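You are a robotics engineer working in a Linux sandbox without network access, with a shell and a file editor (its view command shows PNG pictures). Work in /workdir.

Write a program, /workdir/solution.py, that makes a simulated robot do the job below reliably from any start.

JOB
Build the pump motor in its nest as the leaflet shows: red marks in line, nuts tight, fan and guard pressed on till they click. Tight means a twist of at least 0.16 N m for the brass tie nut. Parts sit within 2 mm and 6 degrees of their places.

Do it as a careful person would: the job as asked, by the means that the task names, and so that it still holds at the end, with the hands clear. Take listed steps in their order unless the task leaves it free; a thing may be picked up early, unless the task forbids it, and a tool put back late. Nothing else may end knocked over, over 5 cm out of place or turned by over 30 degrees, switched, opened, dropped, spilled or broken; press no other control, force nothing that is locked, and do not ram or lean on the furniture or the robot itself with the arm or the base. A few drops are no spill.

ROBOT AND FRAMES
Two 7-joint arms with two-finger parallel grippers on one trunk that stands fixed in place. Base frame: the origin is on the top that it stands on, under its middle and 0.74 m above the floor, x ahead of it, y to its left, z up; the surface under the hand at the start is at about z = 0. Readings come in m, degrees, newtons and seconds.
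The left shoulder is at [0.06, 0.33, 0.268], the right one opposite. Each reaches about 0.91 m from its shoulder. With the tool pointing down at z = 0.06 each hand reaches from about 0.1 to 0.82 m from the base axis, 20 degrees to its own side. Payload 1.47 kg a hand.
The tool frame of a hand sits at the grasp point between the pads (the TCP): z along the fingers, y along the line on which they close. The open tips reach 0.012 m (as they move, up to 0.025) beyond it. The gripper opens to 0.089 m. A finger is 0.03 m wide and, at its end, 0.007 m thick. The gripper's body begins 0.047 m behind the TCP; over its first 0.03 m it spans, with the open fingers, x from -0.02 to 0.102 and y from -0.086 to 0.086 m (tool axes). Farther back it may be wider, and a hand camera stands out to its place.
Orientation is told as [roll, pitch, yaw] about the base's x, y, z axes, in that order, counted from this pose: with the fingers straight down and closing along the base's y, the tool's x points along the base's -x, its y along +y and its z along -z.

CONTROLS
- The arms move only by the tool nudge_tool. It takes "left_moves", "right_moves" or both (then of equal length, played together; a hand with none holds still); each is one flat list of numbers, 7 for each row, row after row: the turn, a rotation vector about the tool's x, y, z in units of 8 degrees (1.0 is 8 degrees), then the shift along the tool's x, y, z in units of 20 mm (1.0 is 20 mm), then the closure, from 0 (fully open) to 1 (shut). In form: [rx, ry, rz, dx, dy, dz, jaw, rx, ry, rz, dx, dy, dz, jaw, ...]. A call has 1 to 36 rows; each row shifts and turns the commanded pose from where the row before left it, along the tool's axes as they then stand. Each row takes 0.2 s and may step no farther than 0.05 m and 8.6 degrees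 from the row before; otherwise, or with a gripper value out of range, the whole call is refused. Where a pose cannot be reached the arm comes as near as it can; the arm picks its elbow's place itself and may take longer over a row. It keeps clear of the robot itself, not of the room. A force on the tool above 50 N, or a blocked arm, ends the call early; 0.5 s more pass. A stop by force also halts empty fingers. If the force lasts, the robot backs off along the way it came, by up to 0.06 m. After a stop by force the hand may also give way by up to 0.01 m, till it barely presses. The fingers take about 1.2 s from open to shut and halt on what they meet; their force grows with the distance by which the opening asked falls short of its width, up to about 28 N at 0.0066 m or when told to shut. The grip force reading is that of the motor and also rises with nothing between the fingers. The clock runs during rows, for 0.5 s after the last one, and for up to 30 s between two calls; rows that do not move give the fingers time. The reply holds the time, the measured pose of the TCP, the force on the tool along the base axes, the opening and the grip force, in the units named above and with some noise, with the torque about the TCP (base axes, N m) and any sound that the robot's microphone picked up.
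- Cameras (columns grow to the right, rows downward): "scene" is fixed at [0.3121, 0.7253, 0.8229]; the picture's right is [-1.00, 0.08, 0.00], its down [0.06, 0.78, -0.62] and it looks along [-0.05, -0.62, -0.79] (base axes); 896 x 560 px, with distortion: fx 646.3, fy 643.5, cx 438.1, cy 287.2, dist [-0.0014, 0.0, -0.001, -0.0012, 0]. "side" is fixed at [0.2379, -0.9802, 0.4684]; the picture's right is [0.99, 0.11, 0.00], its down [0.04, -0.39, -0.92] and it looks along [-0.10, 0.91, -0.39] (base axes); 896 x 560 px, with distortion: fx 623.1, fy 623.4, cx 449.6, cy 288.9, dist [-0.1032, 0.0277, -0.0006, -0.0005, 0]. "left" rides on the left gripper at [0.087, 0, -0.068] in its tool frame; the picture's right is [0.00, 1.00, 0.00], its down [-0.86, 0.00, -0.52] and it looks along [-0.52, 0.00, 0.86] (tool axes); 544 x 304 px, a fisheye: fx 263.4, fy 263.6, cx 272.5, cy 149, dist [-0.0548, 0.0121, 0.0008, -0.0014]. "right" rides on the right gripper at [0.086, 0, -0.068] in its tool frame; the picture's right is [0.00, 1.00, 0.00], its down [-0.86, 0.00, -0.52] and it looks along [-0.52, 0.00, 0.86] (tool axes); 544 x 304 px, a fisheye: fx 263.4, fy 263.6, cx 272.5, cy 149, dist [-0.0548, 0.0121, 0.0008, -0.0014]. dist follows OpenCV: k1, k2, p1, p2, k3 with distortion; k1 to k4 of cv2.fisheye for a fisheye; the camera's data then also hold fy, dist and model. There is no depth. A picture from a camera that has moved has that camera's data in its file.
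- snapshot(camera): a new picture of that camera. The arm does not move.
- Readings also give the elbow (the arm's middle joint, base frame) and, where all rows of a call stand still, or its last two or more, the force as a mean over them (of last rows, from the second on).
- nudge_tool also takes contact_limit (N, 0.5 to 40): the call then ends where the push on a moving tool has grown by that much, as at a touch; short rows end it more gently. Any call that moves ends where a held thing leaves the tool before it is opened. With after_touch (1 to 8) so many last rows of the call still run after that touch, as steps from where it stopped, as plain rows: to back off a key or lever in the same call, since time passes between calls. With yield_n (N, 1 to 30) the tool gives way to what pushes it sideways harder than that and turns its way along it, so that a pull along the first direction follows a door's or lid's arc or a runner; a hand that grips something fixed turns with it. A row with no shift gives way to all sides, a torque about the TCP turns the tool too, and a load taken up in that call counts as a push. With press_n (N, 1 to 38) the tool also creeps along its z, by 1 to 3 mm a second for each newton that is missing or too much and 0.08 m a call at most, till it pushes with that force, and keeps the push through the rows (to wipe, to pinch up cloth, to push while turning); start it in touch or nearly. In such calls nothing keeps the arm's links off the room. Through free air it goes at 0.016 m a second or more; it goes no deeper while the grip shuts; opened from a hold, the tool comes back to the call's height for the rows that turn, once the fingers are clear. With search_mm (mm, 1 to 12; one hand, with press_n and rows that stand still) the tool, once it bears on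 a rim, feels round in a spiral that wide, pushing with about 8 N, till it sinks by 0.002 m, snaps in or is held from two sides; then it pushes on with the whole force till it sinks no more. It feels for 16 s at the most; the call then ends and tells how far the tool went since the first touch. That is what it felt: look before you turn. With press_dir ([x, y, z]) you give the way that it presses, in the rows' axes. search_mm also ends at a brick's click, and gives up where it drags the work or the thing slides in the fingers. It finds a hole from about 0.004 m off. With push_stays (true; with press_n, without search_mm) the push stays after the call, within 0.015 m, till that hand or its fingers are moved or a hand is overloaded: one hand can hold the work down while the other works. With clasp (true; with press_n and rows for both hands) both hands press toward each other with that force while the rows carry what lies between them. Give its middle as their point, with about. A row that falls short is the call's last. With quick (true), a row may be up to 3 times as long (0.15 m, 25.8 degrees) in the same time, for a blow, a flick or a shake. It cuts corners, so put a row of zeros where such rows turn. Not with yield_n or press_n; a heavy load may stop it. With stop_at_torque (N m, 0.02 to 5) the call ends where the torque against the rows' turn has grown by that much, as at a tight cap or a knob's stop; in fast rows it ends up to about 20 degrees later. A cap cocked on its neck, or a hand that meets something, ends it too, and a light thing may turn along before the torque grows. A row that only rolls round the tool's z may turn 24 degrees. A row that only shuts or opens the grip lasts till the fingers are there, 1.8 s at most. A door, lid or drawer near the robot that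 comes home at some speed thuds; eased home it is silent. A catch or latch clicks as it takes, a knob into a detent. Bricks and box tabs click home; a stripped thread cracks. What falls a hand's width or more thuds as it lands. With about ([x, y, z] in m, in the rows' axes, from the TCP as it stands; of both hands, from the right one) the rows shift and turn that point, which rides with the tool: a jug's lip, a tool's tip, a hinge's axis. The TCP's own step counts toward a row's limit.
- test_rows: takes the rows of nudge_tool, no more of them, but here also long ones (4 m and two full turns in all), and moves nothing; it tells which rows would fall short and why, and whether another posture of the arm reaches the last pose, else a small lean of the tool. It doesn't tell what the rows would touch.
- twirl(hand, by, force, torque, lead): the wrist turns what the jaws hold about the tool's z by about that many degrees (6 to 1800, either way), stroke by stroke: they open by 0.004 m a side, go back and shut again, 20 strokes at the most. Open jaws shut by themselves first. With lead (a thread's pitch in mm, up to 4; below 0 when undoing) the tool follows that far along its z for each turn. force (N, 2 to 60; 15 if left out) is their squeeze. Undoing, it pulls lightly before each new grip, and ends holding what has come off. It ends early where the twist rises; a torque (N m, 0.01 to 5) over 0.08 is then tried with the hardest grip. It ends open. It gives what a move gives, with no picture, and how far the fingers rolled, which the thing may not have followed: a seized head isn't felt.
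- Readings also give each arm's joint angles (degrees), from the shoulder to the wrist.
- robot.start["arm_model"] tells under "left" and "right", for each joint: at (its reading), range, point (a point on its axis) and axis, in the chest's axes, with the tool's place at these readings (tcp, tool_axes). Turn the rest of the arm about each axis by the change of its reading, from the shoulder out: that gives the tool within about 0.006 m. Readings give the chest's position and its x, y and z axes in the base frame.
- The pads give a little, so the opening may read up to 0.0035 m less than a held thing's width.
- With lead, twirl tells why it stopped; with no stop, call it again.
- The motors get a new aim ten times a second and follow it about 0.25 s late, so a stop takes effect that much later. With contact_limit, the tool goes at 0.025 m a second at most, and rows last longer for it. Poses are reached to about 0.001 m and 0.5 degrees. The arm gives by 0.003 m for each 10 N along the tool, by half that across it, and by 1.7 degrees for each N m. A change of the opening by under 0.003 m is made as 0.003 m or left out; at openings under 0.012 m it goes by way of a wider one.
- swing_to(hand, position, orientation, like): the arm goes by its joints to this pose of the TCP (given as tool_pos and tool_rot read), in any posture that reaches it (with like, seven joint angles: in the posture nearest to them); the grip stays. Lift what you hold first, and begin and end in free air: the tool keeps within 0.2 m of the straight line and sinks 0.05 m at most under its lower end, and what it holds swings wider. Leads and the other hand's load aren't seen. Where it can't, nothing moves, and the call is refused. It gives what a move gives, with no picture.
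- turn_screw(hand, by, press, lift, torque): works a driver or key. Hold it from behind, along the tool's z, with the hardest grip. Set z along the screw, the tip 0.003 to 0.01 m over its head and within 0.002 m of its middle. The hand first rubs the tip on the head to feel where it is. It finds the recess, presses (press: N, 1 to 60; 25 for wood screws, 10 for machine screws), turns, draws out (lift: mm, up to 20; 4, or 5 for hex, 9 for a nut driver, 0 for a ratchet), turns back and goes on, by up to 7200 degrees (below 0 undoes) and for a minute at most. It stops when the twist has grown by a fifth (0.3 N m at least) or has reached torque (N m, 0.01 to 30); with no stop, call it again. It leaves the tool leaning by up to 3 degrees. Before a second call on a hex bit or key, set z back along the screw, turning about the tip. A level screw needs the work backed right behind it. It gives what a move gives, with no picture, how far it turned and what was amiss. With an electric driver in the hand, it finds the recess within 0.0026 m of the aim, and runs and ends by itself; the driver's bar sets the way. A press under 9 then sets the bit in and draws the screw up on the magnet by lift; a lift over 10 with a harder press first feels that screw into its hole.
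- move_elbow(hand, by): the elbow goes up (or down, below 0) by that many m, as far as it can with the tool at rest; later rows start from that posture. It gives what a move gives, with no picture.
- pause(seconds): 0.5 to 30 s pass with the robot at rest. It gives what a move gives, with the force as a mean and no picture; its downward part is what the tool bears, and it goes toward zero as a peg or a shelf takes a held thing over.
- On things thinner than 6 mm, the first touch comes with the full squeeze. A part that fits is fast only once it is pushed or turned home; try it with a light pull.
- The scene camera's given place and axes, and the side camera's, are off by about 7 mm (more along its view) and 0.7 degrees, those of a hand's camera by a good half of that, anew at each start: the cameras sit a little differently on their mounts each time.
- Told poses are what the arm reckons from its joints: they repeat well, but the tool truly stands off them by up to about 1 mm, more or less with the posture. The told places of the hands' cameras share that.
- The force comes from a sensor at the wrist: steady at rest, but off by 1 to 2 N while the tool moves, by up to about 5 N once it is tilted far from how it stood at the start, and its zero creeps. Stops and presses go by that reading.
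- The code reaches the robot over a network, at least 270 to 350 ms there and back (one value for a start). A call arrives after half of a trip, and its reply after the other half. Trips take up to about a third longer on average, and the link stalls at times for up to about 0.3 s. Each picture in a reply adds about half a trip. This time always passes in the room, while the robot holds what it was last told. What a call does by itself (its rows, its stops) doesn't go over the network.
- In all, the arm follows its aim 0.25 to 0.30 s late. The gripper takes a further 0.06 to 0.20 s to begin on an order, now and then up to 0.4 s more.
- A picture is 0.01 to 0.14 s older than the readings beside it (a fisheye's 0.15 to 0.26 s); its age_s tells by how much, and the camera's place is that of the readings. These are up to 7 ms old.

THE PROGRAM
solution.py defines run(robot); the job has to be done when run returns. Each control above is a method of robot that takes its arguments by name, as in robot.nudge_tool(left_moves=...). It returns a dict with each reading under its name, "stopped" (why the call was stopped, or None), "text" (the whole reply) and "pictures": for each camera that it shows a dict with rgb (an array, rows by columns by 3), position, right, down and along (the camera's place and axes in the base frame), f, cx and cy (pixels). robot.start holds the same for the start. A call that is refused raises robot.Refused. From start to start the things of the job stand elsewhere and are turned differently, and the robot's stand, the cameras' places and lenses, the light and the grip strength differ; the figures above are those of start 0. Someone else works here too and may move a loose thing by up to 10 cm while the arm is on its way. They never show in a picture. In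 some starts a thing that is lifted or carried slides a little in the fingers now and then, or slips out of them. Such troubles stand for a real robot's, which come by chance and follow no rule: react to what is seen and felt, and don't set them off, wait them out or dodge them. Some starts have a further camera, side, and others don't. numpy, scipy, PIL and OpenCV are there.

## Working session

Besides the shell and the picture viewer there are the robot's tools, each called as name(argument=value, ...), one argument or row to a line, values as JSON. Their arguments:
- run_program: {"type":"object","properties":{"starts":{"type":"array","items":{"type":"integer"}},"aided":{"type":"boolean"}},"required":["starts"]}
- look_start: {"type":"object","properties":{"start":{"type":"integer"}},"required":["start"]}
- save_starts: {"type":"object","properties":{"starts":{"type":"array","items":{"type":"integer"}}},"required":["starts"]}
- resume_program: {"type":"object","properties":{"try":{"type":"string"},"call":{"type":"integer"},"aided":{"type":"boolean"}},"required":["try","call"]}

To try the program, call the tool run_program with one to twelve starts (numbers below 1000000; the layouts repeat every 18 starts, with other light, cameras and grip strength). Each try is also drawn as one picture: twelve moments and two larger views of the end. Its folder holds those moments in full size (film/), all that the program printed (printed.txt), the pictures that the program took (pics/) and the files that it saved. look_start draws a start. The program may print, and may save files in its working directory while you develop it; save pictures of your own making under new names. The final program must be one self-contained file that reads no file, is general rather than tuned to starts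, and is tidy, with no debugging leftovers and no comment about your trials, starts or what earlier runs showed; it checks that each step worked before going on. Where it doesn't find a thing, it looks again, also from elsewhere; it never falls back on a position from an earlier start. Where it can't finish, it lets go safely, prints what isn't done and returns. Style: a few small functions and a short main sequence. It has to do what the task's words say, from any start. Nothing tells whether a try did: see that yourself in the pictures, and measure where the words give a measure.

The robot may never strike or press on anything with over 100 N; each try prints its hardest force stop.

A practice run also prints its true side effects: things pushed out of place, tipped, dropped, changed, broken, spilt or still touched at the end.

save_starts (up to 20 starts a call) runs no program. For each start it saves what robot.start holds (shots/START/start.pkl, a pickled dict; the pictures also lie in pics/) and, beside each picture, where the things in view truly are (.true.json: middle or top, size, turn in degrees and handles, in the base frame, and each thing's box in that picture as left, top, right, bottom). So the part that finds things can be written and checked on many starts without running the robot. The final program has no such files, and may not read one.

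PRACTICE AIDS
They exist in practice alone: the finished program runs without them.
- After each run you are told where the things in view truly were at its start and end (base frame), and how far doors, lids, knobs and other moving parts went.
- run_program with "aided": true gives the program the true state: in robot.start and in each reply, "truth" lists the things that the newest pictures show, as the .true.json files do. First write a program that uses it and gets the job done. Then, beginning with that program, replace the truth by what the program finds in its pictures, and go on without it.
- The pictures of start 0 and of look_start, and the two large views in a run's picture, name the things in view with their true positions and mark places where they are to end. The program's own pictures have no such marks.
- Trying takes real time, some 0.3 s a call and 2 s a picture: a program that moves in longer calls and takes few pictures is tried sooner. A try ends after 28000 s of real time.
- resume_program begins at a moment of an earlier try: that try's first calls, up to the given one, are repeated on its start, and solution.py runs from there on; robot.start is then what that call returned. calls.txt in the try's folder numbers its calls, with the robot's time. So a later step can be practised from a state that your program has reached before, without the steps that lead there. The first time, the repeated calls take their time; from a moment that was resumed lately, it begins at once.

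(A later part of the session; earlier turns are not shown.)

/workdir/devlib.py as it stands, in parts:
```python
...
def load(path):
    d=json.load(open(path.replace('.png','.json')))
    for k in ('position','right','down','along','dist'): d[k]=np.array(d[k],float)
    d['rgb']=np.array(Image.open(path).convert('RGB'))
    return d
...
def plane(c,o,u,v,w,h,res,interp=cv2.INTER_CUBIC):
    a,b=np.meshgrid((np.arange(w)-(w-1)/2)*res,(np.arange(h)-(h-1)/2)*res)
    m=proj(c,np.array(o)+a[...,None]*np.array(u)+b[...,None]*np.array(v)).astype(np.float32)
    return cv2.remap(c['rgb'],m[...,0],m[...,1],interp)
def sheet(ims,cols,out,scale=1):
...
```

View /workdir/v/a.png

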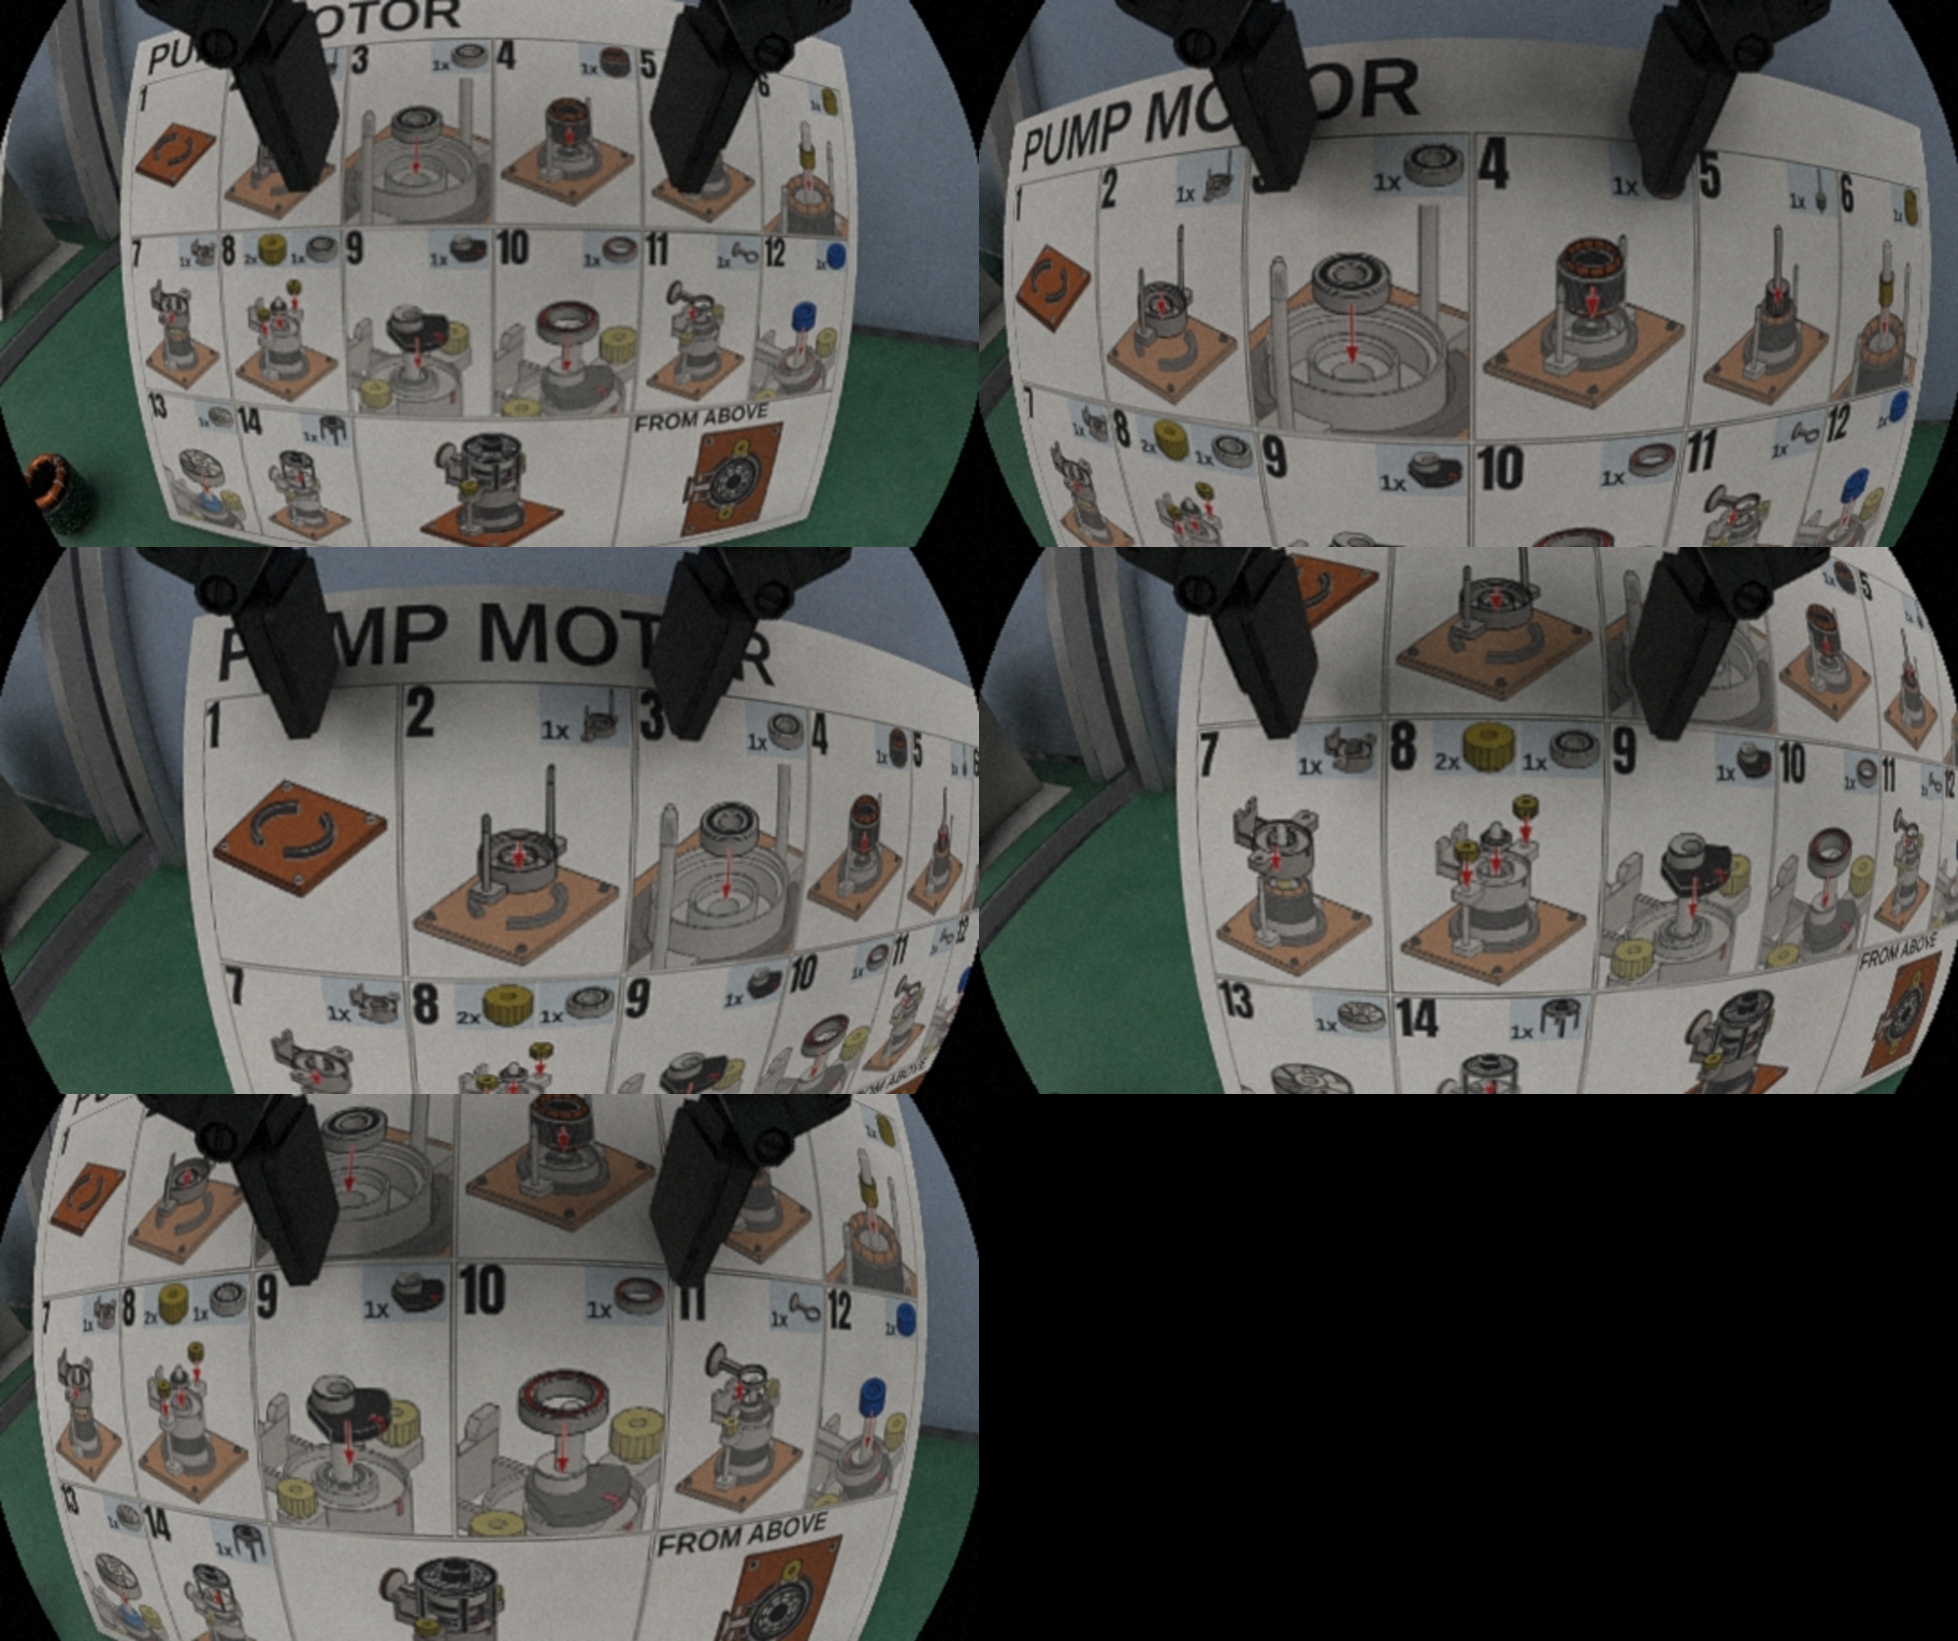

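```bash
cd /workdir; cat > xl.py <<'E'
import numpy as np, time, os, pickle, json
from scipy.spatial.transform import Rotation as Rot
from PIL import Image
np.set_printoptions(precision=4,suppress=True,linewidth=160)
R0=np.diag([-1.,1,-1])
RC=np.array([[0,1,0],[-0.856,0,-0.517],[-0.517,0,0.856]]).T
PC=np.array([0.087,0,-0.068])
def Rz(d): return Rot.from_euler('z',d,degrees=True).as_matrix()
def Ry(d): return Rot.from_euler('y',d,degrees=True).as_matrix()
def Rx(d): return Rot.from_euler('x',d,degrees=True).as_matrix()
def down(yaw,pitch=0): return Rz(yaw)@Ry(pitch)@R0
def pose(r,h):
    return np.array(r[h+'_tool_pos']), Rot.from_euler('xyz',r[h+'_tool_rot'],degrees=True).as_matrix()@R0
def rows_to(p0,Ra,p1,Rb,jaw,step=0.04,dang=7.5):
    rv=Rot.from_matrix(Ra.T@Rb).as_rotvec()
    n=max(1,int(np.ceil(max(np.linalg.norm(p1-p0)/step,np.degrees(np.linalg.norm(rv))/dang))))
    out=[];R=Ra
    for i in range(n):
        out+=list(np.degrees(rv)/n/8)+list(R.T@(p1-p0)/n/0.02)+[jaw]
        R=R@Rot.from_rotvec(rv/n).as_matrix()
    return [float(x) for x in out]
class X:
    def __init__(s,robot):
        s.robot=robot; s.r=robot.start; s.jaw={'left':0.,'right':0.}; s.truth=robot.start.get('truth')
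    def pose(s,h): return pose(s.r,h)
    def go(s,h,p=None,R=None,jaw=None,step=0.04,still=0,**kw):
        p0,Ra=s.pose(h)
        if jaw is not None: s.jaw[h]=jaw
        p=p0 if p is None else np.array(p,float); R=Ra if R is None else R
        rows=rows_to(p0,Ra,p,R,s.jaw[h],step)+[0,0,0,0,0,0,s.jaw[h]]*still
        for i in range(0,len(rows),252):
            s.r=s.robot.nudge_tool(**{h+'_moves':rows[i:i+252]},**kw)
        q,Q=s.pose(h)
        e=np.linalg.norm(q-p)
        if s.r['stopped'] or e>0.003: print('  go',h,p,'->',q,s.r['stopped'],s.r[h+'_wrist_force'],[l for l in s.r['text'].split('\n') if not l.startswith(('left_','right_','chest','clock'))])
        return s.r
    def swing(s,h,p,R,like=None):
        e=Rot.from_matrix(R@R0).as_euler('xyz',degrees=True)
        kw={} if like is None else {'like':[float(a) for a in like]}
        s.r=s.robot.swing_to(hand=h,position=[float(a) for a in p],orientation=[float(a) for a in e],**kw)
        return s.r
    def snap(s,c,name=None):
        r=s.robot.snapshot(camera=c); pic=r['pictures'][c]
        if 'truth' in r: s.truth=r['truth']
        if name:
            os.makedirs('my',exist_ok=True)
            Image.fromarray(pic['rgb']).save(f'my/{name}.png')
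            d={k:(v.tolist() if hasattr(v,'tolist') else v) for k,v in pic.items() if k!='rgb'}
            d['read']={k:v for k,v in s.r.items() if k not in('pictures','text','arm_model','truth')}; d['truth']=r.get('truth')
            json.dump(d,open(f'my/{name}.json','w'))
        return pic
    def thing(s,name,k=0):
        T=s.truth['things'] if isinstance(s.truth,dict) else s.truth
        return [t for t in T if name in t['name']][k]
E
cat > solution.py <<'E'
import sys; sys.path.insert(0,'/workdir')
from xl import *
def run(robot):
    x=X(robot); t0=time.time()
    print(type(x.truth), str(x.truth)[:300])
    L=x.thing('leaflet')
    yaw=np.radians(L['yaw']+90)
    u=np.array([np.sin(yaw),-np.cos(yaw),0]); f=np.array([np.cos(yaw),np.sin(yaw),0])
    tilt=np.radians(54)
    up=f*np.cos(tilt)+np.array([0,0,np.sin(tilt)]); nrm=-f*np.sin(tilt)+np.array([0,0,np.cos(tilt)])
    c=np.array(L['centre'])
    h='left'
    x.go('right',[0.35,-0.45,0.35])
    R=np.stack([-u,up,-nrm],1)@RC.T
    first=True
    for b,As in [(0.07,[-0.17,-0.1,-0.03,0.04,0.11,0.17]),(-0.03,[0.17,0.11,0.04,-0.03,-0.1,-0.17]),(-0.11,[-0.17,-0.1,0.02,0.14])]:
        for a in As:
            p=c+a*u+b*up+0.145*nrm-R@PC
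            if first: x.go(h,p+0.06*nrm,R); first=False
            x.go(h,p,R); x.snap(h,f'leaf_{b}_{a}')
    print(t0,time.time(),x.r['clock'])
E
```

```text
(no output)
```

run_program(
  starts=[0,9],
  aided=true,
)

```text
start 0: the program ran to its end; ended at 37 s after 34 calls; force stops 0; side effects: none; picture: runs/004_start0/film.png
truly, at the start (base frame, m): end shield middle [0.269, 0.192, 0.039], turned -180.0 degrees; black-sealed bearing middle [0.226, 0.32, 0.004], turned -42.0 degrees; black-sealed bearing middle [0.314, 0.334, 0.004], turned 141.0 degrees; small stator middle [0.408, 0.412, 0.023], turned -8.0 degrees; small rotor middle [0.349, 0.119, 0.053], turned 116.0 degrees; brass spacer middle [0.168, 0.384, 0.008], turned -127.0 degrees; flanged crankcase middle [0.106, 0.085, 0.023], turned -82.0 degrees; weighted eccentric middle [0.264, -0.411, 0.008], turned 167.0 degrees; red-sealed bearing middle [0.235, -0.261, 0.004], turned 129.0 degrees; piston rod middle [0.178, -0.459, 0.01], turned -143.0 degrees; blue collar middle [0.327, -0.168, 0.005], turned -54.0 degrees; brass tie nut middle [0.031, -0.24, 0.007], turned -6.0 degrees; brass tie nut middle [0.134, -0.105, 0.007], turned -85.0 degrees; white fan middle [0.38, -0.003, 0.007], turned -35.0 degrees; four-legged guard middle [0.116, 0.196, 0.033], turned 159.0 degrees; pump motor leaflet middle [0.595, 0.134, 0.133], turned -77.0 degrees
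truly, at the end (base frame, m): end shield middle [0.269, 0.192, 0.039], turned -180.0 degrees; black-sealed bearing middle [0.226, 0.32, 0.004], turned -42.0 degrees; black-sealed bearing middle [0.314, 0.334, 0.004], turned 141.0 degrees; small stator middle [0.408, 0.412, 0.023], turned -8.0 degrees; small rotor middle [0.349, 0.119, 0.053], turned 116.0 degrees; brass spacer middle [0.168, 0.384, 0.008], turned -127.0 degrees; flanged crankcase middle [0.106, 0.085, 0.023], turned -82.0 degrees; weighted eccentric middle [0.264, -0.411, 0.008], turned 167.0 degrees; red-sealed bearing middle [0.235, -0.261, 0.004], turned 129.0 degrees; piston rod middle [0.178, -0.459, 0.01], turned -143.0 degrees; blue collar middle [0.327, -0.168, 0.005], turned -54.0 degrees; brass tie nut middle [0.031, -0.24, 0.007], turned -6.0 degrees; brass tie nut middle [0.134, -0.105, 0.007], turned -85.0 degrees; white fan middle [0.38, -0.003, 0.007], turned -35.0 degrees; four-legged guard middle [0.116, 0.196, 0.033], turned 159.0 degrees; pump motor leaflet middle [0.607, 0.127, 0.133], turned -77.0 degrees
<class 'list'> [{'name': 'end shield', 'centre': [0.269, 0.192, 0.039], 'size': [0.062, 0.106, 0.077], 'yaw': -180.0, 'tilt': 0, 'foot_top_z': [0.0, 0.077]}, {'name': 'black-sealed bearing', 'centre': [0.226, 0.32, 0.004], 'size': [0.026, 0.026, 0.008], 'yaw': -42.0, 'tilt': 0, 'foot_top_z': [0.0, 0.008]}, {'name'
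1798093624.044295 1798093710.6813214 36.6

start 9: the program ran to its end; ended at 37 s after 34 calls; force stops 0; side effects: none; picture: runs/004_start9/film.png
truly, at the start (base frame, m): end shield middle [0.125, 0.118, 0.039], turned -14.0 degrees; black-sealed bearing middle [0.223, 0.411, 0.004], turned -39.0 degrees; black-sealed bearing middle [0.138, 0.244, 0.004], turned -28.0 degrees; small stator middle [0.37, 0.494, 0.023], turned 75.0 degrees; small rotor middle [0.431, 0.294, 0.053], turned -74.0 degrees; brass spacer middle [0.316, 0.259, 0.008], turned 50.0 degrees; flanged crankcase middle [0.14, -0.036, 0.023], turned -80.0 degrees; weighted eccentric middle [0.243, -0.206, 0.008], turned -29.0 degrees; red-sealed bearing middle [0.367, 0.058, 0.004], turned -167.0 degrees; piston rod middle [0.019, -0.153, 0.01], turned 131.0 degrees; blue collar middle [0.389, -0.426, 0.005], turned -120.0 degrees; brass tie nut middle [0.396, -0.077, 0.007], turned 75.0 degrees; brass tie nut middle [0.345, -0.187, 0.007], turned -44.0 degrees; white fan middle [0.223, 0.259, 0.007], turned 101.0 degrees; four-legged guard middle [0.251, 0.158, 0.033], turned -129.0 degrees; pump motor leaflet middle [0.594, 0.028, 0.133], turned -87.0 degrees
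truly, at the end (base frame, m): end shield middle [0.125, 0.118, 0.039], turned -14.0 degrees; black-sealed bearing middle [0.223, 0.411, 0.004], turned -39.0 degrees; black-sealed bearing middle [0.138, 0.244, 0.004], turned -28.0 degrees; small stator middle [0.37, 0.494, 0.023], turned 75.0 degrees; small rotor middle [0.431, 0.294, 0.053], turned -74.0 degrees; brass spacer middle [0.316, 0.259, 0.008], turned 50.0 degrees; flanged crankcase middle [0.14, -0.036, 0.023], turned -80.0 degrees; weighted eccentric middle [0.243, -0.206, 0.008], turned -29.0 degrees; red-sealed bearing middle [0.367, 0.058, 0.004], turned -167.0 degrees; piston rod middle [0.019, -0.153, 0.01], turned 131.0 degrees; blue collar middle [0.389, -0.426, 0.005], turned -120.0 degrees; brass tie nut middle [0.396, -0.077, 0.007], turned 75.0 degrees; brass tie nut middle [0.345, -0.187, 0.007], turned -44.0 degrees; white fan middle [0.223, 0.259, 0.007], turned 101.0 degrees; four-legged guard middle [0.251, 0.158, 0.033], turned -129.0 degrees; pump motor leaflet middle [0.605, 0.021, 0.133], turned -88.0 degrees
<class 'list'> [{'name': 'end shield', 'centre': [0.125, 0.118, 0.039], 'size': [0.062, 0.106, 0.077], 'yaw': -14.0, 'tilt': 0, 'foot_top_z': [0.0, 0.077]}, {'name': 'black-sealed bearing', 'centre': [0.223, 0.411, 0.004], 'size': [0.026, 0.026, 0.008], 'yaw': -39.0, 'tilt': 0, 'foot_top_z': [0.0, 0.008]}, {'name'
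  go left [ 0.6301 -0.0803  0.246 ] -> [ 0.6287 -0.0607  0.2453] None [-0.6, -0.3, 0.0] ['left hand out of reach, approached as far as the arm can: row 2 (row 2: joint 1 at its end (1 is at the shoulder); short by 0.021 m and 0.0 degrees)', "left joints allow a turn about the tool's z of: [60.0, -280.0]"]
  go left [ 0.6333 -0.1402  0.246 ] -> [ 0.6288 -0.0604  0.2456] None [-0.6, -0.2, 0.1] ['left hand out of reach, approached as far as the arm can: row 1 (row 1: joint 1 at its end (1 is at the shoulder); short by 0.04 m and 0.0 degrees)', "left joints allow a turn about the tool's z of: [60.0, -280.0]"]
  go left [ 0.5746 -0.1433  0.1651] -> [ 0.6282 -0.0607  0.244 ] None [-0.6, 0.2, 1.0] ['left hand out of reach, approached as far as the arm can: row 1 (row 1: joint 1 at its end (1 is at the shoulder); short by 0.029 m and 0.0 degrees)', "left joints allow a turn about the tool's z of: [60.0, -280.0]"]
1798093620.3726192 1798093706.493981 36.7
```

```bash
cd /workdir; python3 - <<'E'
from devlib import *
ims=[]
for b,As in [(0.07,[-0.17,-0.1,-0.03,0.04,0.11,0.17]),(-0.03,[-0.17,-0.1,-0.03,0.04,0.11,0.17]),(-0.11,[-0.17,-0.1,0.02,0.14])]:
    for a in As:
        c=load(f'runs/004_start0/my/leaf_{b}_{a}.png')
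        im=plane(c,c['position']+0.14*c['along']+c['down']*0.0,-c['right'],-c['down'],620,760,0.00017,cv2.INTER_LANCZOS4)
        im=np.clip(im.astype(float)*1.5,0,255).astype(np.uint8)
        ims.append(im)
sheet(ims[:6],3,'v/a.png');sheet(ims[6:12],3,'v/b.png');sheet(ims[12:],2,'v/c.png')
E
```

```text
(no output)
```

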